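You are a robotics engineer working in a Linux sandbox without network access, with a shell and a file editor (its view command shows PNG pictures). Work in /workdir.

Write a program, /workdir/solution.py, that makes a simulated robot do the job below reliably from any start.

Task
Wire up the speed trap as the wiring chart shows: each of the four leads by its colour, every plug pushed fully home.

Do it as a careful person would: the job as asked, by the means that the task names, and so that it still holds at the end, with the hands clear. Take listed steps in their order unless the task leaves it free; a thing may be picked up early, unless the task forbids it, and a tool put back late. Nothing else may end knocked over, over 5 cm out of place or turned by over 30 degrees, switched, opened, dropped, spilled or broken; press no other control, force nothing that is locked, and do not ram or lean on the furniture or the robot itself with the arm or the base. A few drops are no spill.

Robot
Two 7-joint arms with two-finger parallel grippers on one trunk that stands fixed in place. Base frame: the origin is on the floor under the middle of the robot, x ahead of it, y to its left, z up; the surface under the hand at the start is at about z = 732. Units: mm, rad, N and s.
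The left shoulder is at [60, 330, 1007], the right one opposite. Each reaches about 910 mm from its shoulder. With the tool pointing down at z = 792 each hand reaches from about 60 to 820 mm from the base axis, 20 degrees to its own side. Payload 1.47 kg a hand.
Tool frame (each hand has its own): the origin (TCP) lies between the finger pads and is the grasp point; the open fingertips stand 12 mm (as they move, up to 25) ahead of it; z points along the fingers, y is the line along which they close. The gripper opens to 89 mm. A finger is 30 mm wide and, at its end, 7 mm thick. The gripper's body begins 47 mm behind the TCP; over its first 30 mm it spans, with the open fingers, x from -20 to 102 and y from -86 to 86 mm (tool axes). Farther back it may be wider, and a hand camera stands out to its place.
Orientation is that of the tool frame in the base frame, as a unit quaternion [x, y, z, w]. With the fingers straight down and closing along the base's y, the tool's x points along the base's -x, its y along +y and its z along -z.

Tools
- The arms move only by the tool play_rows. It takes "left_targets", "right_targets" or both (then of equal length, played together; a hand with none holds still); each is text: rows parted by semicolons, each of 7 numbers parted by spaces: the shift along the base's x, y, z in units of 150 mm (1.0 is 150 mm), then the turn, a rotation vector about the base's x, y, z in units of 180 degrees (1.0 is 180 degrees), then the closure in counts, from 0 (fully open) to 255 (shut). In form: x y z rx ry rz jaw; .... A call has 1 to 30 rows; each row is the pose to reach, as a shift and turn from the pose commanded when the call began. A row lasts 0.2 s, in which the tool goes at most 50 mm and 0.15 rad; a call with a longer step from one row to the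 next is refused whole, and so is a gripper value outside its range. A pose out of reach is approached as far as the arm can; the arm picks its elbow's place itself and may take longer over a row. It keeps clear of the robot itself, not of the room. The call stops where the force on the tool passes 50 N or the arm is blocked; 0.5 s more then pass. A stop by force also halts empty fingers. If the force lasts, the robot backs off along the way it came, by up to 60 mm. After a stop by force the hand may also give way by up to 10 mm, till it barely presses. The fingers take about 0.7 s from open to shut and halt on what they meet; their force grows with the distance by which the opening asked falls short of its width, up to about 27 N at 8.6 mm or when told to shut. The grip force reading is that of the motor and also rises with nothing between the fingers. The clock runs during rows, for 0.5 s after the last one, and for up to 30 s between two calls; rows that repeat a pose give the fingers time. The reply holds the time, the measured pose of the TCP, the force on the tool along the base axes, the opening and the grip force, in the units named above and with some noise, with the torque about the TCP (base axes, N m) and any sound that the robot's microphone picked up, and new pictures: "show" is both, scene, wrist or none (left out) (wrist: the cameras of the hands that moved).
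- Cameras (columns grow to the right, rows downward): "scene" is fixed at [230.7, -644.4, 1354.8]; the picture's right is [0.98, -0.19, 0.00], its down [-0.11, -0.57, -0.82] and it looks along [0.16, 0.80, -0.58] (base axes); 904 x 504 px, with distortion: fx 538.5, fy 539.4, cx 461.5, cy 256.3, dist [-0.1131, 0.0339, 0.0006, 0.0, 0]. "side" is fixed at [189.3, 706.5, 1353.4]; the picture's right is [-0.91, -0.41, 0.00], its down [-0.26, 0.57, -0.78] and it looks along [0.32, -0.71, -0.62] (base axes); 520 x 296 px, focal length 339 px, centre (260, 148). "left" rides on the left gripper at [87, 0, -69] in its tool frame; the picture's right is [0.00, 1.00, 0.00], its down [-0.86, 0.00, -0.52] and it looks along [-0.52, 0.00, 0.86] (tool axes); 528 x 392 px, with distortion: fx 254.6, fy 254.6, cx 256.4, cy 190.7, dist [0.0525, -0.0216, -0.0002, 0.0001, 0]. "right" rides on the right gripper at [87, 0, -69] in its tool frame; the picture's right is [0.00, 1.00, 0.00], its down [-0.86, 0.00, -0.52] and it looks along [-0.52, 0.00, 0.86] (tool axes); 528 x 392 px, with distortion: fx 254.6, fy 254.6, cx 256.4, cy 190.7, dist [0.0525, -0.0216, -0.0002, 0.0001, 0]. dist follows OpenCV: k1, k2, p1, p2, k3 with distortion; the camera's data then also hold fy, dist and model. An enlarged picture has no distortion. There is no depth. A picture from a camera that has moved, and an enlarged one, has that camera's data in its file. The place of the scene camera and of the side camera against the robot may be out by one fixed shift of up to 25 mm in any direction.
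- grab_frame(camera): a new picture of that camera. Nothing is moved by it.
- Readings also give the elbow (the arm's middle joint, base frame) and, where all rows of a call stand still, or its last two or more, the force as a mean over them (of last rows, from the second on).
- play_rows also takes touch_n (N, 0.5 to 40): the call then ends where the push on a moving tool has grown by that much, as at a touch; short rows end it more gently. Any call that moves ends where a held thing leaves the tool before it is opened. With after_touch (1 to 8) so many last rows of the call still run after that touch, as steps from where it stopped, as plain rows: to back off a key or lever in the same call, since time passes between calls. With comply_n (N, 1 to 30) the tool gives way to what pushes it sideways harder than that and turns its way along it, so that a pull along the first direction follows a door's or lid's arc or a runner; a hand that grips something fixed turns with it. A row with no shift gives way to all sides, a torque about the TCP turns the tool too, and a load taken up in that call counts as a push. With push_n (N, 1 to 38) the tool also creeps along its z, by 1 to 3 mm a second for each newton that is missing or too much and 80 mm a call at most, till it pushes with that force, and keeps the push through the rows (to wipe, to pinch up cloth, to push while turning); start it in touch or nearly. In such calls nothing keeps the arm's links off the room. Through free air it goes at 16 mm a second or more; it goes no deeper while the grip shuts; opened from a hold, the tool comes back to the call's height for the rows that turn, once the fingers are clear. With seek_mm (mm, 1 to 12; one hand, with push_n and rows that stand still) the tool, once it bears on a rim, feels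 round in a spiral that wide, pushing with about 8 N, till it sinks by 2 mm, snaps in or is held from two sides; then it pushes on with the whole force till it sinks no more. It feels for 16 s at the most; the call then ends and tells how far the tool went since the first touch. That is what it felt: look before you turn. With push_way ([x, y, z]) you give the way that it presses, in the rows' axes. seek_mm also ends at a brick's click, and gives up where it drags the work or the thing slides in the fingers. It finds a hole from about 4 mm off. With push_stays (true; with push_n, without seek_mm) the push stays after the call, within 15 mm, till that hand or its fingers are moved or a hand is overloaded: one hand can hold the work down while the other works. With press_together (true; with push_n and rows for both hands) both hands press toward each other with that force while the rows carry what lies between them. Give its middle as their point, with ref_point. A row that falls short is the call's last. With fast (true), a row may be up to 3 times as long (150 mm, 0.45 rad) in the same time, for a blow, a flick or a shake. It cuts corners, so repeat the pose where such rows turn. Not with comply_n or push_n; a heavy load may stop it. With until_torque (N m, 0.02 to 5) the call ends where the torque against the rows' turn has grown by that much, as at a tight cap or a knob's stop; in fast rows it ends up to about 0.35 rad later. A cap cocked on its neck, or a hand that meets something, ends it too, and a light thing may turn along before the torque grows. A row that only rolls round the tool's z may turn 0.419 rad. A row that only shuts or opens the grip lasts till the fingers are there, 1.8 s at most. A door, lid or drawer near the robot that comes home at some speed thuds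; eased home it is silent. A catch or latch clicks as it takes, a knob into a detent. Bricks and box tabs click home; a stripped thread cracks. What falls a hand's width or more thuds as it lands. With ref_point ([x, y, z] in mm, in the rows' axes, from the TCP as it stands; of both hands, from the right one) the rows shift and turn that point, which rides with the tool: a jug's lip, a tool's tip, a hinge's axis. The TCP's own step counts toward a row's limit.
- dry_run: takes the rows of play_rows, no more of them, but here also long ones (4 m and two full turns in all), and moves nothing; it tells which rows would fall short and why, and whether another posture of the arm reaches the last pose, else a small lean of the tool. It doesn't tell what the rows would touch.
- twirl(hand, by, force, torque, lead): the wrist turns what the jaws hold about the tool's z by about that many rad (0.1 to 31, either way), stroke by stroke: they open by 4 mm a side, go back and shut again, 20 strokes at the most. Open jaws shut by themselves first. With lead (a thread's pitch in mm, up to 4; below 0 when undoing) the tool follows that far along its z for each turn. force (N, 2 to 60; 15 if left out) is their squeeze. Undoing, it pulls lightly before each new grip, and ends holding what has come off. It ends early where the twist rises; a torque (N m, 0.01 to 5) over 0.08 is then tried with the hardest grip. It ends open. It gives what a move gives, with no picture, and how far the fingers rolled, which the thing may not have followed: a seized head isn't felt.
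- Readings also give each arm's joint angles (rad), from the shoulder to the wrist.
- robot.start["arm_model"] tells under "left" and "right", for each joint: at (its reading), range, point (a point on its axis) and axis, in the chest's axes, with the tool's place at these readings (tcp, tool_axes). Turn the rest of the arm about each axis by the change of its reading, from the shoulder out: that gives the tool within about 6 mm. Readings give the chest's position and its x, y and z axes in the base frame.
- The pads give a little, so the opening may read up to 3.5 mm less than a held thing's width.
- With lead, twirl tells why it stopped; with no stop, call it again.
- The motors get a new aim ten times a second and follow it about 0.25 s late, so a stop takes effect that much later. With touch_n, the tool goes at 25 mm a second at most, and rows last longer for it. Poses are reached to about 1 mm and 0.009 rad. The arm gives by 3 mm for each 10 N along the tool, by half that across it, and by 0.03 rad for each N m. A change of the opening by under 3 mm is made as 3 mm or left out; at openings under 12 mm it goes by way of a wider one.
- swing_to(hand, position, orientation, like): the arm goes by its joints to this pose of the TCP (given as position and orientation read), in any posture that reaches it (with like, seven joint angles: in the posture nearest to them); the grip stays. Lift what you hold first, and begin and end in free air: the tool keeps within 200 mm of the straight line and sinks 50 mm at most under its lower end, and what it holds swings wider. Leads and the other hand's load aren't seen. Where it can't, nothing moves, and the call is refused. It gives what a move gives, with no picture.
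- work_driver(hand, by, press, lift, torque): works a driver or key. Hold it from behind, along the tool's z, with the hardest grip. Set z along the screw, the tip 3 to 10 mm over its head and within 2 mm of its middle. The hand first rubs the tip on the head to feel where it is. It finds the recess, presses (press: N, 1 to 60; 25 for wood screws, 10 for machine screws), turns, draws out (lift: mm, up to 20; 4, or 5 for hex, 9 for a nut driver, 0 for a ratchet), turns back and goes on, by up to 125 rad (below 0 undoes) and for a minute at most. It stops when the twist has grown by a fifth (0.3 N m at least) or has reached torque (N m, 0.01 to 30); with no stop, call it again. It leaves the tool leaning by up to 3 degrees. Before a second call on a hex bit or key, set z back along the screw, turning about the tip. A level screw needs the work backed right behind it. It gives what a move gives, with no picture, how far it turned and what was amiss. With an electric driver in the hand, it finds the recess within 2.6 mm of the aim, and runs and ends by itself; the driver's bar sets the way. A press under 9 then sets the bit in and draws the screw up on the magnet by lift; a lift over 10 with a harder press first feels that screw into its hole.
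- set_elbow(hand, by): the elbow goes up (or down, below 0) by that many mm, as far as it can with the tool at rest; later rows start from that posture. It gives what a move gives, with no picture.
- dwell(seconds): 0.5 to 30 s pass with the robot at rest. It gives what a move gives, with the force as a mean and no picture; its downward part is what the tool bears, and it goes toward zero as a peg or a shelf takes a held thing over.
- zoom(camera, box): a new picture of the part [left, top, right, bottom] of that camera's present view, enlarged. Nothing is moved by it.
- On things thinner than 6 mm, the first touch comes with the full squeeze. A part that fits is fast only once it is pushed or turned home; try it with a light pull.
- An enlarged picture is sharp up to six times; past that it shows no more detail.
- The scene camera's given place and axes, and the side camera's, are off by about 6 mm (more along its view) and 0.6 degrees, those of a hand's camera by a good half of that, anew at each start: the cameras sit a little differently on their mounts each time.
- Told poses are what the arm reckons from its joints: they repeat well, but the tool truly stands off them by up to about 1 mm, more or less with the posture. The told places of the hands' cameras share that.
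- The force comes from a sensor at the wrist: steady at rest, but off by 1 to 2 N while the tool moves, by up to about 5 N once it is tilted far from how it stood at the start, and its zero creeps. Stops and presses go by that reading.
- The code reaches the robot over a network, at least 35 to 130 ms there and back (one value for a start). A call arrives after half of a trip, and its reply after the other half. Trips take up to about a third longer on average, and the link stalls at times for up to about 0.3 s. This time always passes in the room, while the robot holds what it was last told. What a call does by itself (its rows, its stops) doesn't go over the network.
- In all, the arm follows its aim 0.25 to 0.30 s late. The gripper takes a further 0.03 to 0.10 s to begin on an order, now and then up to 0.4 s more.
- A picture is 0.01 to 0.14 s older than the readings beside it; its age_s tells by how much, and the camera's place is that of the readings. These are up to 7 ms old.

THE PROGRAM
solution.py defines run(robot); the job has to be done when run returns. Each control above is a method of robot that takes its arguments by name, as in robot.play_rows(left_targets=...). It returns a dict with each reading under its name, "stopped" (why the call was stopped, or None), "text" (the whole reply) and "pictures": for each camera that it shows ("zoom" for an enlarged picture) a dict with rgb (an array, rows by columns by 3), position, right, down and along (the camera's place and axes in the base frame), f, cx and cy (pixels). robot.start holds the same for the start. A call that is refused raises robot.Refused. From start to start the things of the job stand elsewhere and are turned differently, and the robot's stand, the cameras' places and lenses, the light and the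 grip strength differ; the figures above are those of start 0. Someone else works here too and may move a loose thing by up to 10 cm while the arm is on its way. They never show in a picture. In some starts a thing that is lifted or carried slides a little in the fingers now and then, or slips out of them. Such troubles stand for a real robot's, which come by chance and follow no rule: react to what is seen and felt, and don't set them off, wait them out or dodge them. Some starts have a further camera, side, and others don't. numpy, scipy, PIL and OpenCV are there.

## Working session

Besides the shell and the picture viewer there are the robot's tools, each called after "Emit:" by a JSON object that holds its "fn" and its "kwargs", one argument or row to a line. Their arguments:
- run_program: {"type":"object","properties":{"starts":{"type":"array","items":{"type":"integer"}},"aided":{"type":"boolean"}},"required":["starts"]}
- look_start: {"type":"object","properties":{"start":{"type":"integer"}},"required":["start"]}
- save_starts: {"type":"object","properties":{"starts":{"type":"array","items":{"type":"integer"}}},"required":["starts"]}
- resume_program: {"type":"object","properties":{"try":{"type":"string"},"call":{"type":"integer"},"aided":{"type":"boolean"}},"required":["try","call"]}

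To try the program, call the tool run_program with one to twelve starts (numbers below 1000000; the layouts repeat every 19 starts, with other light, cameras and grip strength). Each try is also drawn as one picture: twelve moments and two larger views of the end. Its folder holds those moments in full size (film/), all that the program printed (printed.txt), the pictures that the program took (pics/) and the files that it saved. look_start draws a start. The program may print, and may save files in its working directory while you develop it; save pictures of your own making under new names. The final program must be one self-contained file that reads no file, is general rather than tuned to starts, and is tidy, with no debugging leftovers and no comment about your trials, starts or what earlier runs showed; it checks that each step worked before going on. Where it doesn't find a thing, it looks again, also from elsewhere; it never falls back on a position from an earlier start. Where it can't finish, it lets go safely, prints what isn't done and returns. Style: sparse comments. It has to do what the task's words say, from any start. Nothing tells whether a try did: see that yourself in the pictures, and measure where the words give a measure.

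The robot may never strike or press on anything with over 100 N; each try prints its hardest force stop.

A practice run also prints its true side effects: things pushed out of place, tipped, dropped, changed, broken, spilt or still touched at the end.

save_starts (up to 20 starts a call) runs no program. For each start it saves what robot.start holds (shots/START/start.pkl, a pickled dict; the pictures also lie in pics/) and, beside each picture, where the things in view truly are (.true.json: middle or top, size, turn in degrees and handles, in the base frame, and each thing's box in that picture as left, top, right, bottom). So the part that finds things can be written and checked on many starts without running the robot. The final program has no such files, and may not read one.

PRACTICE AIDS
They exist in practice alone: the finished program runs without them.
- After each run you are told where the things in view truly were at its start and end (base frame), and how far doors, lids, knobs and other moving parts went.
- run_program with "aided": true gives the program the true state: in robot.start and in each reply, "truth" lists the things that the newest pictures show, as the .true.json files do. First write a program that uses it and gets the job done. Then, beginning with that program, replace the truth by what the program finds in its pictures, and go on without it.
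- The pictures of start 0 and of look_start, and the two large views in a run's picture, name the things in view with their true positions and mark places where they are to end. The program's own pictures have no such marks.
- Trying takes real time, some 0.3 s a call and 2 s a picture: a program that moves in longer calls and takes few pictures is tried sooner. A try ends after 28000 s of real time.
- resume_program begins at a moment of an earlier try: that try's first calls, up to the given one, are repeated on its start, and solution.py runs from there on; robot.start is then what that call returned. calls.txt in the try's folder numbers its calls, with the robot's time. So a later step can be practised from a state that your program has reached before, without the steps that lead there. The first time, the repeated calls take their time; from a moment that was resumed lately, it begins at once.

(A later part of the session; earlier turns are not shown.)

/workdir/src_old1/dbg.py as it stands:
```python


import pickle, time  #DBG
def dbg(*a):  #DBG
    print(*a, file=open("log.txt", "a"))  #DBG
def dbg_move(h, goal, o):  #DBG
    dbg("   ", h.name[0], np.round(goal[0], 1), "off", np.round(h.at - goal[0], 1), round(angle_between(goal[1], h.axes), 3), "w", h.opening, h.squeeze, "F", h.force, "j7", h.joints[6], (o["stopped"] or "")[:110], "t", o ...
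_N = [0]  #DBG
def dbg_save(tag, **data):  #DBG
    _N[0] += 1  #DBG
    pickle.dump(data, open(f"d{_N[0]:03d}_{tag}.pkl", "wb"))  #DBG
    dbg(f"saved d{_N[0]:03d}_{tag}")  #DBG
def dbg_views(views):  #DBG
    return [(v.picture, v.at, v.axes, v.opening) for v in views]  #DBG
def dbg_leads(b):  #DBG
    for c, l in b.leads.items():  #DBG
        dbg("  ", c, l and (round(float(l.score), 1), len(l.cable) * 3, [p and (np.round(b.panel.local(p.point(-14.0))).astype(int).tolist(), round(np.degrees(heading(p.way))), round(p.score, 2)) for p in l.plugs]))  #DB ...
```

```bash
cd /workdir && cat mk.sh && ./mk.sh; wc -l src/*.py && cat src/a_core.py
```

```text
#!/bin/bash
cd /workdir; cat src/[a-z]_*.py src/dbg.py $1 > solution.py; python3 -m py_compile solution.py
  264 src/a_core.py
  138 src/b_panel.py
  322 src/c_leads.py
  127 src/d_room.py
   18 src/dbg.py
  236 src/e_bench.py
 1105 total
"""Wires up the speed trap.

The hand cameras find the sockets and leads. A plug that can't be gripped is first slid free with the
fingertips; then it is gripped from above, carried to its socket and pushed home.
"""
import cv2
import numpy as np
from scipy import ndimage as ndi
from scipy.optimize import least_squares
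from scipy.sparse import coo_matrix
from scipy.sparse.csgraph import dijkstra
from scipy.spatial.transform import Rotation

X, Y, UP = np.eye(3)
DOWN = np.diag([-1.0, 1.0, -1.0])
SURFACE = 732.0

# The hand camera in the tool frame, as built.
MOUNT_AT = np.array([86.7, 0.0, -69.5])
MOUNT_AXES = np.array([[0.0, -0.8558, -0.5173], [1.0, 0.0, 0.0], [0.0, -0.5173, 0.8558]])
PICTURE = np.array([528, 392])


class Trouble(Exception):
    """A step didn't work out."""


def turn(vector):
    return Rotation.from_rotvec(vector).as_matrix()


def rx(angle):
    return turn(angle * X)


def ry(angle):
    return turn(angle * Y)


def rz(angle):
    return turn(angle * UP)


def unit(v):
    return v / np.maximum(np.linalg.norm(v, axis=-1, keepdims=True), 1e-9)


def heading(v):
    return float(np.arctan2(v[1], v[0]))


def angle_between(a, b):
    return Rotation.from_matrix(a @ b.T).magnitude()


def between(a, b, share):
    """The pose that share of the way from a to b."""
    spin = Rotation.from_matrix(b[1] @ a[1].T).as_rotvec()
    return a[0] + share * (b[0] - a[0]), turn(share * spin) @ a[1]


def ramp(x, low, high):
    return np.clip((x - low) / (high - low), 0, 1)


def corners(xs, ys, zs):
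    return np.array([[x, y, z] for x in xs for y in ys for z in zs], float)


def at_height(point, z):
    return np.array([point[0], point[1], z], float)


def counts(opening):
    """Closure count for an opening in mm."""
    return int(round(np.interp(opening, [0, 6, 12, 18.9, 26.1, 36.9, 54, 88.8],
                               [255, 240, 220, 200, 180, 150, 100, 0])))


def tips(opening):
    """How far the fingertips stand ahead of the TCP."""
    return np.sqrt(60 ** 2 - (opening / 2 - 7) ** 2) - 35


class Frame:
    """An upright frame, given in the base frame."""

    def __init__(self, origin=(0, 0, 0), yaw=0.0):
        self.origin, self.yaw, self.axes = np.array(origin, float), yaw, rz(yaw)

    def base(self, local):
        return self.origin + np.asarray(local, float) @ self.axes.T

    def local(self, points):
        return (np.asarray(points, float) - self.origin) @ self.axes


class View:
    """A hand camera's picture, placed in a frame; fix is a shift and a turn of the camera in its own axes."""

    def __init__(self, picture, frame=Frame(), fix=np.zeros(6), opening=89.0):
        self.picture, self.rgb, self.opening = picture, picture["rgb"], opening
        u, _, v = np.linalg.svd(np.array([picture[k] for k in ("right", "down", "along")], float).T)
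        self.told_axes = frame.axes.T @ u @ v
        self.told_at = frame.local(picture["position"])
        self.at = self.told_at + self.told_axes @ fix[:3]
        self.axes = self.told_axes @ turn(fix[3:])
        self.f = np.array([picture["f"], picture.get("fy", picture["f"])], float)
        self.centre = np.array([picture["cx"], picture["cy"]], float)
        self.dist = np.array(picture.get("dist", np.zeros(5)), float)

    def project(self, points):
        c = (np.asarray(points, float) - self.at) @ self.axes
        depth = np.maximum(c[..., 2], 1e-3)
        x, y = c[..., 0] / depth, c[..., 1] / depth
        r = x * x + y * y
        if self.dist.any():
            k1, k2, p1, p2, k3 = self.dist
            g = 1 + r * (k1 + r * (k2 + r * k3))
            x, y = x * g + 2 * p1 * x * y + p2 * (r + 2 * x * x), y * g + p1 * (r + 2 * y * y) + 2 * p2 * x * y
        uv = np.stack([x, y], -1) * self.f + self.centre
        return np.where((r > 2.2)[..., None], -1e4, uv)

    def rays(self, uv):
        uv = np.asarray(uv, float)
        n = cv2.undistortPoints(((uv - self.centre) / self.f).reshape(-1, 1, 2), np.eye(3), self.dist)
        n = n.reshape(uv.shape)
        return unit(np.concatenate([n, np.ones_like(n[..., :1])], -1) @ self.axes.T)

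    def on_level(self, uv, z):
        d = self.rays(uv)
        return self.at + d * ((z - self.at[2]) / np.minimum(d[..., 2], -1e-3))[..., None]

    def shade(self, solids):
        """The pixels that convex solids, given by their corners, cover."""
        mask = np.zeros(self.rgb.shape[:2], np.uint8)
        for points in solids:
            c = (points - self.at) @ self.axes
            uv = c[:, :2] / np.maximum(c[:, 2:], 10) * self.f + self.centre
            cv2.fillConvexPoly(mask, cv2.convexHull(np.round(uv).astype(np.int32)), 1)
        return mask > 0

    def fingers(self, margin=1.5):
        """The pixels that the camera's own fingers cover."""
        axes, inner, tip = self.told_axes @ MOUNT_AXES.T, self.opening / 2, tips(self.opening)
        parts = [corners((-16 - margin, 16 + margin), (s * (inner - margin), s * (inner + thick + margin)), zs)
                 for s in (1, -1) for thick, zs in ((7, (tip + margin, tip - 12)), (14, (tip - 11, tip - 50)))]
        return self.shade([self.told_at + (p - MOUNT_AT) @ axes.T for p in parts])

    def sample(self, image, points, outside=0.0):
        """Values of an image at a 2-D array of points."""
        uv = self.project(points).astype(np.float32)
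        return cv2.remap(image, uv[..., 0], uv[..., 1], cv2.INTER_LINEAR,
                         borderMode=cv2.BORDER_CONSTANT, borderValue=(outside,) * 4)


class Hand:
    """An arm with its camera. Poses and forces are in its frame: the units' frame, once it has seen them."""

    def __init__(self, robot, name):
        self.robot, self.name = robot, name
        self.side = 1 if name == "left" else -1
        self.jaw = 0
        self.frame, self.fix, self.sockets = Frame(), np.zeros(6), None
        self.lens = robot.start["pictures"][name]
        self.offsets = []
        self.read(robot.start)
        self.match(self.lens)

    def read(self, reply):
        get = lambda key: reply[f"{self.name}_{key}"]
        self.told_at = np.array(get("position"), float)
        self.told_axes = Rotation.from_quat(get("orientation")).as_matrix()
        self.told_force = np.array(reply.get(f"{self.name}_mean force", get("contact_force")), float)
        self.opening = float(get("gripper_width"))
        self.squeeze = float(get("finger_force"))
        self.joints = np.array(get("joint angles"), float)  #DBG

    def match(self, picture):
        """Ties the pose readings to the camera's place, by which everything is measured."""
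        view = View(picture)
        self.offsets.append(self.told_at - view.at + view.axes @ MOUNT_AXES.T @ MOUNT_AT)
        self.bias = np.median(self.offsets, axis=0)

    @property
    def at(self):
        return self.frame.local(self.told_at - self.bias)

    @property
    def axes(self):
        return self.frame.axes.T @ self.told_axes

    @property
    def force(self):
        return self.told_force @ self.frame.axes

    def look(self):
        picture = self.robot.grab_frame(camera=self.name)["pictures"][self.name]
        self.match(picture)
        return View(picture, self.frame, self.fix, self.opening)

    def zoom(self, box):
        picture = self.robot.zoom(camera=self.name, box=[int(round(b)) for b in box])["pictures"]["zoom"]
        return View(picture, self.frame, self.fix, self.opening)

    def zoom_on(self, point, times):
        right, down, along = (self.told_axes @ MOUNT_AXES).T
        place = self.told_at - self.bias + self.told_axes @ MOUNT_AT
        camera = View({**self.lens, "position": place, "right": right, "down": down, "along": along},
                      self.frame, self.fix)
        half = PICTURE / times / 2
        uv = np.clip(camera.project(point), half, PICTURE - half)
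        return self.zoom(np.r_[uv - half, uv + half])

    def rows(self, poses):
        steps = [np.r_[self.frame.axes @ (at - self.at) / 150,
                       self.frame.axes @ Rotation.from_matrix(axes @ self.axes.T).as_rotvec() / np.pi]
                 for at, axes in poses]
        return ";".join(" ".join(f"{v:.6f}" for v in step) + f" {self.jaw}" for step in steps)

    def can_reach(self, poses):
        reply = self.robot.dry_run(**{f"{self.name}_targets": self.rows(poses)})
        dbg("    dry", self.name, np.round(poses[-1][0]), {k: v for k, v in reply.items() if "short" in k})  #DBG
        return not reply.get(f"{self.name} hand would fall short")

    def go(self, at=None, axes=None, **options):
        return move({self: (self.at if at is None else at, self.axes if axes is None else axes)}, **options)

    def reach(self, at, axes=None, **options):
        """As go, but the pose has to be reached."""
        axes = self.axes if axes is None else axes
        self.go(at, axes, **options)
        self.expect(at, axes)

    def expect(self, at, axes):
        if np.linalg.norm(at - self.at) > 6 or angle_between(axes, self.axes) > 0.06:
            raise Trouble(f"the {self.name} hand fell short")


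def move(goals, step=45.0, spin=0.14, hold=0, opening=None, **options):
    """Moves one or both hands straight to their poses and returns the last reply."""
    starts = {h: (h.at, h.axes) for h in goals}
    n = max(1, *(int(np.ceil(max(np.linalg.norm(at - h.at) / step, angle_between(axes, h.axes) / spin)))
                 for h, (at, axes) in goals.items()))
    shares = [min(k / n, 1.0) for k in range(1, n + hold + 1)]
    for first in range(0, len(shares), 28):
        targets = {}
        for h, goal in goals.items():
            if opening is not None:
                h.jaw = counts(opening)
            targets[f"{h.name}_targets"] = h.rows([between(starts[h], goal, s) for s in shares[first:first + 28]])
        reply = next(iter(goals)).robot.play_rows(**targets, **options)
        for h in goals:
            h.read(reply)
            dbg_move(h, goals[h], reply)  #DBG
        if reply["stopped"]:
            break
    return reply


def aim(target, distance, axes, row=150):
    """The tool pose with these axes whose camera sees the target at that distance and picture row."""
    ray = axes @ MOUNT_AXES @ unit(np.array([0.0, (row - 191) / 255, 1.0]))
    return target - distance * ray - axes @ MOUNT_AT, axes
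```

```bash
cd /workdir && cat src/b_panel.py src/c_leads.py
```

```text
# The units' frame has its origin on the table under the timer's middle socket, x into the units
# and y along their row.
SOCKETS = {"battery OUT": 158, "timer POWER": 84, "timer SYNC": 42, "timer START": 0, "timer STOP": -42,
           "timer COIL": -84, "trap COIL": -165, "trap GATE A": -240, "trap GATE B": -320}
ROW = np.array(list(SOCKETS.values()), float)
SOCKET_HEIGHT = 36.0
HOLES = corners([0], ROW, [SOCKET_HEIGHT])
RING = 8.6


def rough_panel(views):
    """The purple timer's lower front edge, or None."""
    points = []
    for view in views:
        h, s, v = cv2.split(cv2.cvtColor(cv2.GaussianBlur(view.rgb, (3, 3), 0), cv2.COLOR_RGB2HSV))
        mask = ((h > 128) & (h < 160) & (s > 70) & (v > 25)).astype(np.uint8)
        mask = cv2.morphologyEx(mask, cv2.MORPH_OPEN, np.ones((3, 3), np.uint8))
        _, labels, stats, _ = cv2.connectedComponentsWithStats(mask)
        rows, columns = np.nonzero((stats[labels, 4] > 400) & (labels > 0))
        if len(rows):
            points.append(view.on_level(np.c_[columns, rows], SURFACE))
    if not points:
        return None
    points = np.vstack(points)
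    best = None
    for yaw in np.radians(np.arange(-25, 26)):
        depth, along, _ = (points @ rz(yaw)).T
        front = np.percentile(depth, 0.2)
        edge = along[depth < front + 6]
        if best is None or len(edge) > best[0]:
            best = len(edge), yaw, front, np.percentile(edge, [1, 99])
    _, yaw, front, ends = best
    if not 150 < ends[1] - ends[0] < 260:
        return None
    return Frame(rz(yaw) @ [front, ends.mean(), SURFACE], yaw)


def fit_ring(view, centre, panel):
    """The middle of a socket's white ring near centre, or None."""
    grey = view.rgb.min(-1).astype(np.float32)
    angles = np.linspace(0, 2 * np.pi, 48, endpoint=False)
    radii = np.arange(5.8, 11.5, 0.1)
    basis = np.c_[np.ones(48), np.cos(angles), np.sin(angles)]
    spokes = basis[:, 1:] @ panel.axes[:, 1:].T
    k = np.arange(48)
    for _ in range(3):
        profile = view.sample(grey, centre + spokes[:, None] * radii[None, :, None])
        profile = ndi.gaussian_filter1d(profile, 3, axis=1)
        i = profile[:, 8:-8].argmax(1) + 8
        inner, peak, outer = profile[k, i - 1], profile[k, i], profile[k, i + 1]
        radius = radii[i] + 0.1 * np.clip(0.5 * (inner - outer) / np.minimum(inner - 2 * peak + outer, -1e-6), -1, 1)
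        contrast = peak - np.maximum(profile[:, :10].min(1), profile[:, -10:].min(1))
        seen = contrast > max(5, 0.4 * np.median(contrast))
        if seen.sum() < 30:
            return None
        weight = seen * 1.0
        for _ in range(5):
            circle = np.linalg.lstsq(basis * weight[:, None], radius * weight, rcond=None)[0]
            error = radius - basis @ circle
            weight = seen / np.hypot(1, error / 0.2)
        centre = centre + panel.axes[:, 1:] @ circle[1:]
    if (seen & (abs(error) < 0.45)).sum() < 38 or abs(circle[0] - RING) > 1:
        return None
    return centre


def find_rings(view, panel):
    """{socket number: pixel} for the socket rings in a view."""
    cell = 0.5
    ys, zs = np.arange(ROW[-1] - 60, ROW[0] + 60, cell), np.arange(0, 72, cell)
    y, z = np.meshgrid(ys, zs)
    face = view.sample(view.rgb, panel.base(np.stack([0 * y, y, z], -1))).min(-1)
    r = np.hypot(*np.mgrid[-24:25, -24:25]) * cell
    parts = [np.exp(-0.5 * ((r - RING) / 0.7) ** 2), (r > 4.8) & (r < 6.6), (r > 10.4) & (r < 11.9)]
    pattern = sum(w * p / p.sum() for w, p in zip((1, -0.7, -0.3), parts)).astype(np.float32)
    score = np.pad(cv2.matchTemplate(np.log(face.astype(np.float32) + 15), pattern, cv2.TM_CCOEFF_NORMED), 24)
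    rings = {}
    for i, j in np.argwhere((score == ndi.maximum_filter(score, 30)) & (score > 0.35)):
        number = int(np.argmin(abs(ROW - ys[j])))
        centre = fit_ring(view, panel.base([0, ys[j], zs[i]]), panel)
        if centre is not None and abs(ROW[number] - ys[j]) < 19:
            rings[number] = view.project(centre)
    return rings


def adjust(views, panel):
    """Fits the camera's mounting error and the sockets' places to all views of their rings."""
    seen = [(view, number, view.rays(uv) @ view.axes)
            for view in views for number, uv in find_rings(view, panel).items()]
    if len(seen) < 14 or len({id(s[0]) for s in seen}) < 4 or len({s[1] for s in seen}) < 6:
        return None
    at = np.array([s[0].told_at for s in seen])
    axes = np.array([s[0].told_axes for s in seen])
    numbers = np.array([s[1] for s in seen])
    rays = np.array([s[2] for s in seen])

    def unpack(x):
        fitted = Frame(panel.origin + x[6:9], panel.yaw + x[9] / 100)
        return np.r_[x[:3], x[3:6] / 100], fitted, fitted.base(HOLES) + x[10:].reshape(-1, 3)

    def misses(x):
        fix, _, sockets = unpack(x)
        c = (np.einsum("nji,nj->ni", axes, sockets[numbers] - at) - fix[:3]) @ turn(fix[3:])
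        return c - rays * (c * rays).sum(1, keepdims=True)

    def residuals(x):
        m = misses(x).ravel() / 0.25
        return np.r_[m / (1 + (m / 3) ** 2) ** 0.25, x[:3] / 3, x[3:6] / 0.5, x[6:10] / 50, x[10:] / 0.4]

    x = least_squares(residuals, np.zeros(10 + 3 * len(ROW))).x
    dbg("adjust", len(seen), np.bincount(numbers), np.round(x[:10], 2), np.median(np.linalg.norm(misses(x), axis=1)))  #DBG
    if np.median(np.linalg.norm(misses(x), axis=1)) > 0.6:
        return None
    return unpack(x)


def calibrate(hand, panel):
    """Looks at the sockets from several sides; sets the hand's camera fix, frame and sockets."""
    s = hand.side
    middle = 40 if s > 0 else -170
    looks = [(0, 230, 0, 0.6), (70 * s, 190, 0, 0.8), (-70 * s, 200, 0.55 * s, 0.55), (-140 * s, 210, 0, 0.6),
             (0, 230, 0, 0.15), (40 * s, 200, -0.4 * s, 0.55)]
    spare = [(-60, 190, 0, 0.9), (60, 190, 0.3 * s, 0.9), (0, 260, -0.2 * s, 0.9), (-100 * s, 190, 0.3 * s, 0.7)]
    views = []
    for batch in (looks, spare):
        for along, distance, yaw, tilt in batch:
            hand.go(*aim(panel.base([0, middle + along, SOCKET_HEIGHT]), distance,
                         rz(panel.yaw + yaw) @ ry(-tilt) @ DOWN), hold=2, opening=89)
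            views.append(hand.look())
        result = adjust(views, panel)
        if result:
            result = adjust([View(v.picture, fix=result[0]) for v in views], result[1]) or result
            hand.fix, hand.frame, sockets = result
            hand.sockets = dict(zip(SOCKETS, hand.frame.local(sockets)))
            return True
    return False


COLOURS = ("black", "red", "blue", "yellow")
LAYERS = COLOURS + ("metal",)
PIN = {"black": 10.0, "red": 10.0, "blue": 14.0, "yellow": 14.0}
CABLE = {"black": 270.0, "red": 270.0, "blue": 432.0, "yellow": 416.0}
BODY, RADIUS, TAIL = 26.0, 6.0, 38.0  # lengths count back from the plug's shoulder
CABLE_RADIUS = 2.0

# The units as boxes in their frame: x from, x to, y from, y to, top.
UNITS = np.array([[0, 100, 124, 192, 71], [0, 122, -107, 107, 96], [0, 72, -356, -125, 67],
                  [8, 64, -352, -130, 118]], float)
FIELD = (-300, 0, -560, 250)
CELL = 2.0
LEVELS = np.arange(2.0, 72.0, 3.0)


def excess(image, width, hidden=None):
    """How far each pixel stands above its surroundings, for things narrower than width pixels."""
    shrink = max(1, int(width / 17))
    disc = cv2.getStructuringElement(cv2.MORPH_ELLIPSE, (int(width / shrink) | 1,) * 2)
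    small = cv2.GaussianBlur(image, (0, 0), 0.7 * shrink)[::shrink, ::shrink]
    if hidden is not None:
        hidden = hidden[::shrink, ::shrink]
        floor = np.where(hidden, -9, cv2.erode(np.where(hidden, 9, small).astype(np.float32), disc))
    else:
        floor = cv2.erode(small, disc)
    return image - cv2.resize(cv2.dilate(floor.astype(np.float32), disc), image.shape[::-1])


def colour_scores(view, distance):
    """How much each pixel looks like a lead of each colour, or like a pin; NaN where that can't be seen."""
    mm = view.f[0] / distance
    fingers = view.fingers()
    units = fingers | view.shade([corners((x0 - 1, x1), (y0, y1), (0, top)) for x0, x1, y0, y1, top in UNITS])
    logs = np.log(cv2.GaussianBlur(view.rgb.astype(np.float32), (0, 0), 0.6) + 10)
    neutral = (np.ptp(logs, axis=2) < 0.25) & ~units
    if neutral.sum() > 1000:
        logs -= np.median(logs[neutral] - logs[neutral].mean(1, keepdims=True), axis=0)
    r, g, b = logs.transpose(2, 0, 1)
    red = ramp(r - g, 0.25, 0.65) * ramp(r - 2 * g + b, 0.1, 0.35)
    yellow = ramp(g - b - 1.2 * (r - g), 0.04, 0.12 + 0.35 * ramp(-g, -5.5, -5.3)) * ramp(r - b, 0.1, 0.25)
    glare = cv2.morphologyEx(yellow, cv2.MORPH_CLOSE, np.ones((int(8 * mm) | 1,) * 2, np.uint8))
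    yellow = np.where(view.rgb[..., :2].min(2) > 243, glare, yellow)
    blue = ramp(excess(b - r, 24 * mm), 0.1, 0.45) * ramp(b - r, 0.2, 0.55) * ramp(g - r, 0.03, 0.18)
    dark, chroma = -logs.max(2), np.ptp(logs, axis=2)
    contact = cv2.GaussianBlur(np.maximum(np.maximum(red, yellow), blue), (0, 0), 3 * mm)
    black = ramp(0.8 * excess(dark, 24 * mm, units) + 0.7 * excess(dark, 9 * mm, units) - 0.5 * contact, 0.15, 0.55)
    black *= 1 - ramp(chroma, 0.18, 0.35)
    metal = ramp(excess(logs.min(2), 10 * mm, units), 0.08, 0.35) * (1 - ramp(chroma, 0.25, 0.5))
    scores = np.dstack([black, red, blue, yellow, metal]).astype(np.float32)
    scores[fingers] = np.nan
    scores[units, 0] = scores[units, 4] = np.nan
    return scores


class Plug:
    """A plug by its shoulder (where the pin begins) and the way that the pin points."""

    def __init__(self, colour, shoulder, way, score=0.0):
        self.colour, self.shoulder, self.way, self.score = colour, np.array(shoulder, float), unit(way), score

    def point(self, s):
        return self.shoulder + np.multiply.outer(s, self.way)

    def outline(self, eye):
        """Points on the silhouette as seen from eye, and their outward normals."""
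        sight = unit(self.point(-13.0) - eye)
        across = unit(np.cross(self.way, sight))
        away = np.cross(across, self.way)
        body, taper = np.linspace(-BODY + 2, -2, 9), np.linspace(-TAIL + 1.5, -BODY - 3.5, 4)
        radii = np.r_[np.full(9, RADIUS), np.interp(taper, [-TAIL, -BODY], [2.9, 4.4])]
        middle = self.point(np.r_[body, taper])
        points = [middle + side * radii[:, None] * across for side in (1, -1)]
        normals = [np.tile(side * across, (13, 1)) for side in (1, -1)]
        forward = unit(self.way - sight * (self.way @ sight))
        lean = np.sign(self.way @ sight) * np.sign(away @ sight)
        for s, end, offsets in ((-0.2, 1, (-4.6, -3.8, 3.8, 4.6)), (-BODY + 0.2, -1, (-5.1, 5.1))):
            y = np.array(offsets)[:, None]
            rim = y * across - end * lean * np.sqrt(5.8 ** 2 - y ** 2) * away
            tangent = np.cross(self.way, rim)
            normal = unit(np.cross(tangent, sight))
            points.append(self.point(s) + rim)
            normals.append(normal * np.sign(normal @ forward * end)[:, None])
        return np.vstack(points), np.vstack(normals)


class Seen:
    """Several views of the place around middle, with their colour scores."""

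    def __init__(self, views, middle):
        self.views = views
        self.scores = [colour_scores(v, (middle - v.at) @ v.axes[:, 2]) for v in views]
        self.layers = [dict(zip(LAYERS, cv2.split(s))) for s in self.scores]

    def volume(self):
        """Colour scores of the cells over the table (level, x, y, colour), as all views that see them agree."""
        shape = int((FIELD[1] - FIELD[0]) / CELL), int((FIELD[3] - FIELD[2]) / CELL)
        total = np.zeros((len(LEVELS), *shape, 4), np.float32)
        count = np.zeros_like(total)
        for view, score in zip(self.views, self.scores):
            valid = np.isfinite(score[..., :4]).astype(np.float32)
            score = np.nan_to_num(score[..., :4])
            evidence = np.log(np.maximum(score, 0.3 * score[..., 1:].max(-1, keepdims=True)) + 0.03) * valid
            lens = np.array([[view.f[0], 0, view.centre[0]], [0, view.f[1], view.centre[1]], [0, 0, 1]])
            for i, z in enumerate(LEVELS):
                plane = lens @ view.axes.T @ np.c_[Y * CELL, X * CELL, [FIELD[0], FIELD[2], z] - view.at]
                for into, image in ((total, evidence), (count, valid)):
                    into[i] += cv2.warpPerspective(image, plane, shape[::-1],
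                                                   flags=cv2.INTER_LINEAR | cv2.WARP_INVERSE_MAP)
        return np.exp(total / np.maximum(count, 0.1)) * ramp(count, 1.0, 2.0)

    def mean(self, layer, shoulders, ways, stations):
        """A layer's mean over the views at stations (along, across) of plugs at these poses."""
        values = []
        for view, layers in zip(self.views, self.layers):
            across = unit(np.cross(ways, shoulders - view.at))
            points = (shoulders[:, None] + stations[None, :, :1] * ways[:, None]
                      + stations[None, :, 1:] * across[:, None])
            values.append(view.sample(layers[layer], points, np.nan))
        known = np.isfinite(values)
        return np.where(known, values, 0).sum(0) / np.maximum(known.sum(0), 1)

    def likeness(self, colour, shoulders, ways):
        """How well plugs at these poses match the pictures: about 1 for a clear match."""
        stations = np.array([(s, y) for s in (-3, -8, -13, -18, -23) for y in (-4.2, 0, 4.2)]
                            + [(-29, -2), (-29, 2), (-33, 0), (-36, 0), (-41, 0)]
                            + [(s, y) for s in (-3, -10, -17, -24) for y in (-8.2, 8.2)]
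                            + [(s, y) for s in (-32, -36) for y in (-6.2, 6.2)]
                            + [(s, y) for s in (5, 8) for y in (-4.5, 0, 4.5)])
        weights = np.r_[[0.65 / 15] * 15, [0.35 / 5] * 5, [-0.45 / 8] * 8, [-0.2 / 4] * 4, [-0.35 / 6] * 6]
        score = self.mean(colour, shoulders, ways, stations) @ weights
        if colour == "black":
            pin = np.array([(3.0, 0), (5, 0), (7.5, 0), (-3, 0), (13, 0)])
            score += self.mean("metal", shoulders, ways, pin) @ [0.13, 0.13, 0.13, -0.1, -0.1]
        return score

    def refine(self, plug, reach=3.0, level=None):
        """Fits a plug to its edges in the views; level, if given, is the height at which it probably lies."""
        steps = np.linspace(-1, 1, 41)
        for span in (reach, reach, reach * 0.6, reach * 0.4):
            rows, targets, weights = [], [], []
            side = unit(np.cross(UP, plug.way))
            lift = np.cross(plug.way, side)
            middle = plug.point(-13.0)
            for view, layers in zip(self.views, self.layers):
                points, normals = plug.outline(view.at)
                profile = view.sample(layers[plug.colour],
                                      points[:, None] + span * steps[None, :, None] * normals[:, None], np.nan)
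                known = np.isfinite(profile).all(1)
                fall = -ndi.gaussian_filter1d(np.nan_to_num(profile), 10 * 0.6 / span, axis=1, order=1) * 20 / span
                best = (fall * (1 - 0.3 * steps ** 2)).argmax(1)
                strength = fall[np.arange(len(best)), best] * known * (best > 0) * (best < 40)
                arm = (points - middle) @ plug.way
                rows.append(np.c_[normals, arm * (normals @ side), arm * (normals @ lift)])
                targets.append(span * steps[best])
                weights.append(ramp(strength, 0.08, 0.3))
            rows, targets, weights = np.vstack(rows), np.concatenate(targets), np.concatenate(weights)
            rows = np.c_[rows, np.ones(len(rows))]
            prior = np.diag([0.05, 0.05, 0.3, 1.0, 4.0, 2.0])
            wish = np.array([0, 0, 0 if level is None else 0.3 * (level - middle[2]), 0, -4.0 * plug.way[2], 0])
            w = weights
            for _ in range(4):
                x = np.linalg.lstsq(np.vstack([rows * w[:, None], prior]), np.r_[targets * w, wish], rcond=None)[0]
                w = weights / np.hypot(1, (targets - rows @ x) / 0.4)
            way = unit(plug.way + x[3] * side + x[4] * lift)
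            plug = Plug(plug.colour, middle + x[:3] + 13 * way, way)
        plug.score = float(self.likeness(plug.colour, plug.shoulder[None], plug.way[None])[0])
        return plug

    def search(self, colour, around, spread, yaws, heights=(0.0,), step=2.0):
        """The best matching level plug with its middle near a point."""
        grid = np.arange(-spread, spread + 0.1, step)
        x, y, z, yaw = (a.ravel() for a in np.meshgrid(grid, grid, heights, yaws))
        ways = np.c_[np.cos(yaw), np.sin(yaw), 0 * yaw]
        shoulders = around + np.c_[x, y, z] + 13 * ways
        scores = np.concatenate([self.likeness(colour, shoulders[i:i + 20000], ways[i:i + 20000])
                                 for i in range(0, len(ways), 20000)])
        best = scores.argmax()
        return Plug(colour, shoulders[best], ways[best], float(scores[best]))

    def settle(self, plug, level=None):
        """A roughly placed plug, placed well."""
        middle = plug.point(-13.0)
        heights = np.maximum(np.array([-4, -2, 0, 2]), RADIUS - 2 - middle[2])
        plug = self.search(plug.colour, middle, 2, heading(plug.way) + np.radians([-8, -4, 0, 4, 8]), heights, 1)
        refined = self.refine(plug, level=level)
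        return refined if refined.score > plug.score - 0.08 else plug


def cell_points(level, i, j):
    return np.stack([FIELD[0] + i * CELL, FIELD[2] + j * CELL, LEVELS[level]], -1)


def find_plugs(seen, volume, colour):
    """Plug-shaped things of a colour, best first."""
    thick = ndi.gaussian_filter(volume, (1.0, 2.0, 2.0), mode="nearest") * (1 - 0.002 * LEVELS[:, None, None])
    flat = thick.max(0)
    peaks = np.argwhere((flat == ndi.maximum_filter(flat, 7)) & (flat > 0.2))
    plugs = []
    for i, j in sorted(peaks, key=lambda p: -flat[tuple(p)])[:14]:
        around = cell_points(thick[:, i, j].argmax(), i, j)
        around[2] = max(around[2], RADIUS)
        plug = seen.search(colour, around, 9, np.radians(np.arange(0, 360, 12)), step=3)
        if plug.score > 0.25:
            plugs.append(seen.settle(plug))
    kept = []
    for plug in sorted(plugs, key=lambda p: -p.score):
        if plug.score > 0.4 and all(np.linalg.norm(plug.point(-13.0) - p.point(-13.0)) > 11.5 for p in kept):
            kept.append(plug)
    return kept


def run_lengths(points):
    return np.r_[0, np.cumsum(np.linalg.norm(np.diff(points, axis=0), axis=1))]


class Tracer:
    """Cheapest ways along the cells of one colour."""

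    def __init__(self, volume):
        self.volume = volume
        self.flat = ndi.gaussian_filter(volume.max(0), 0.6)
        cost = 1 + 14 * (1 - ramp(self.flat, 0.05, 0.8)) ** 2
        index = np.arange(cost.size).reshape(cost.shape)
        pairs = [(index[:-1], index[1:], 1), (index[:, :-1], index[:, 1:], 1),
                 (index[:-1, :-1], index[1:, 1:], 1.414), (index[:-1, 1:], index[1:, :-1], 1.414)]
        a, b = (np.concatenate([p[k].ravel() for p in pairs]) for k in (0, 1))
        length = np.concatenate([np.full(p[0].size, p[2] * CELL) for p in pairs])
        self.graph = coo_matrix((length * (cost.flat[a] + cost.flat[b]) / 2, (a, b)), (cost.size,) * 2).tocsr()
        self.trees = {}

    def node(self, point):
        x, y, _ = point
        cell = np.round([(x - FIELD[0]) / CELL, (y - FIELD[2]) / CELL]).astype(int)
        return np.ravel_multi_index(cell, self.flat.shape, mode="clip")

    def trace(self, start, end=None):
        """Points every 3 mm along the cable from start, and how clearly each is seen. With no end, as far as it goes."""
        first = self.node(start)
        if first not in self.trees:
            self.trees[first] = dijkstra(self.graph, False, first, return_predecessors=True)
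        cost, before = self.trees[first]
        if end is None:
            gain = np.zeros(cost.size)
            for n in np.argsort(cost)[1:np.count_nonzero(cost < 1200)]:
                gain[n] = gain[before[n]] + self.flat.flat[n] - 0.35
            nodes = [int(gain.argmax())]
        else:
            nodes = [self.node(end)]
        while before[nodes[-1]] >= 0:
            nodes.append(before[nodes[-1]])
        i, j = np.unravel_index(nodes[::-1], self.flat.shape)
        column = self.volume[:, i, j].T - 0.002 * LEVELS
        jump = 0.24 * np.subtract.outer(*[np.arange(len(LEVELS))] * 2) ** 2
        value, back = -0.01 * (LEVELS - start[2]) ** 2, []
        for here in column:
            options = value[None] - jump
            back.append(options.argmax(1))
            value = options.max(1) + here
        levels = [int(value.argmax())]
        for b in back[:0:-1]:
            levels.append(b[levels[-1]])
        points = cell_points(np.array(levels[::-1]), i, j)
        points = ndi.gaussian_filter1d(points, 1.5, axis=0, mode="nearest")
        run = run_lengths(points)
        at = np.linspace(0, run[-1], max(2, int(round(run[-1] / 3)) + 1))
        return np.stack([np.interp(at, run, p) for p in points.T], -1), np.interp(at, run, self.flat[i, j])


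class Lead:
    """A lead's cable, from the first of its plugs to the second; None stands for a plug that isn't seen.

    The first homed plugs are in their sockets.
    """

    def __init__(self, colour, plugs, tracer, homed):
        self.colour, self.plugs, self.homed = colour, list(plugs), homed
        first, second = plugs
        self.cable, clear = tracer.trace(first.point(-TAIL), second and second.point(-TAIL))
        length = run_lengths(self.cable)[-1]
        leaving = [unit(c[min(5, len(c) - 1)] - c[0]) @ -p.way
                   for p, c in zip(plugs, (self.cable, self.cable[::-1])) if p]
        self.score = (sum(min(p.score, 1.0) if p else 0.3 for p in plugs) + 2 * ramp(clear, 0.1, 0.5).mean()
                      - max(0, abs(length - CABLE[colour]) - (12 if second else 45)) / 60
                      - sum(ramp(-np.array(leaving), -0.7, 0.3)))

    def cable_from(self, k):
        return self.cable[::-1] if k else self.cable

    def balls(self, without=None):
        """The lead as balls (x, y, z, radius); without: a plug to leave out with the cable next to it."""
        cable = self.cable if without is None else self.cable_from(without)[12:]
        balls = [np.c_[cable, np.full(len(cable), CABLE_RADIUS)]]
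        for k, plug in enumerate(self.plugs):
            if plug and k != without:
                s = np.array([-36, -32, -28, -22, -18, -13, -8, -4, 3, 6, PIN[self.colour] - 2])
                balls.append(np.c_[plug.point(s), [3, 4, 4.5] + [RADIUS] * 5 + [2.5] * 3])
        return np.vstack(balls)


def find_lead(seen, volume, colour, home=()):
    """The best lead of a colour, given those of its plugs that are known to be in their sockets."""
    tracer = Tracer(volume)
    if len(home) == 2:
        return Lead(colour, home, tracer, len(home))
    loose = [p for p in find_plugs(seen, volume, colour)
             if all(np.linalg.norm(p.point(-13.0) - h.point(-13.0)) > 15 for h in home)][:6]
    firsts = list(home) or loose[:4]
    pairs = [(a, b) for k, a in enumerate(firsts) for b in (loose if home else loose[k + 1:])]
    leads = [Lead(colour, pair, tracer, len(home)) for pair in pairs]
    for first in firsts[:2]:
        leads.append(Lead(colour, (first, None), tracer, len(home)))
        cable = leads[-1].cable
        end = np.searchsorted(run_lengths(cable), CABLE[colour] - 5)
        if run_lengths(cable)[-1] > CABLE[colour] - 25:
            way = unit((cable[end - 1] - cable[end - 8]) * [1, 1, 0])
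            around = at_height(cable[end - 1] + 30 * way, max(RADIUS, cable[end - 1, 2]))
            second = seen.settle(seen.search(colour, around, 18, heading(way) + np.radians(np.arange(-40, 41, 10)), step=3))
            if second.score > 0.4:
                leads.append(Lead(colour, (first, second), tracer, len(home)))
    return max(leads, key=lambda lead: lead.score, default=None)
```

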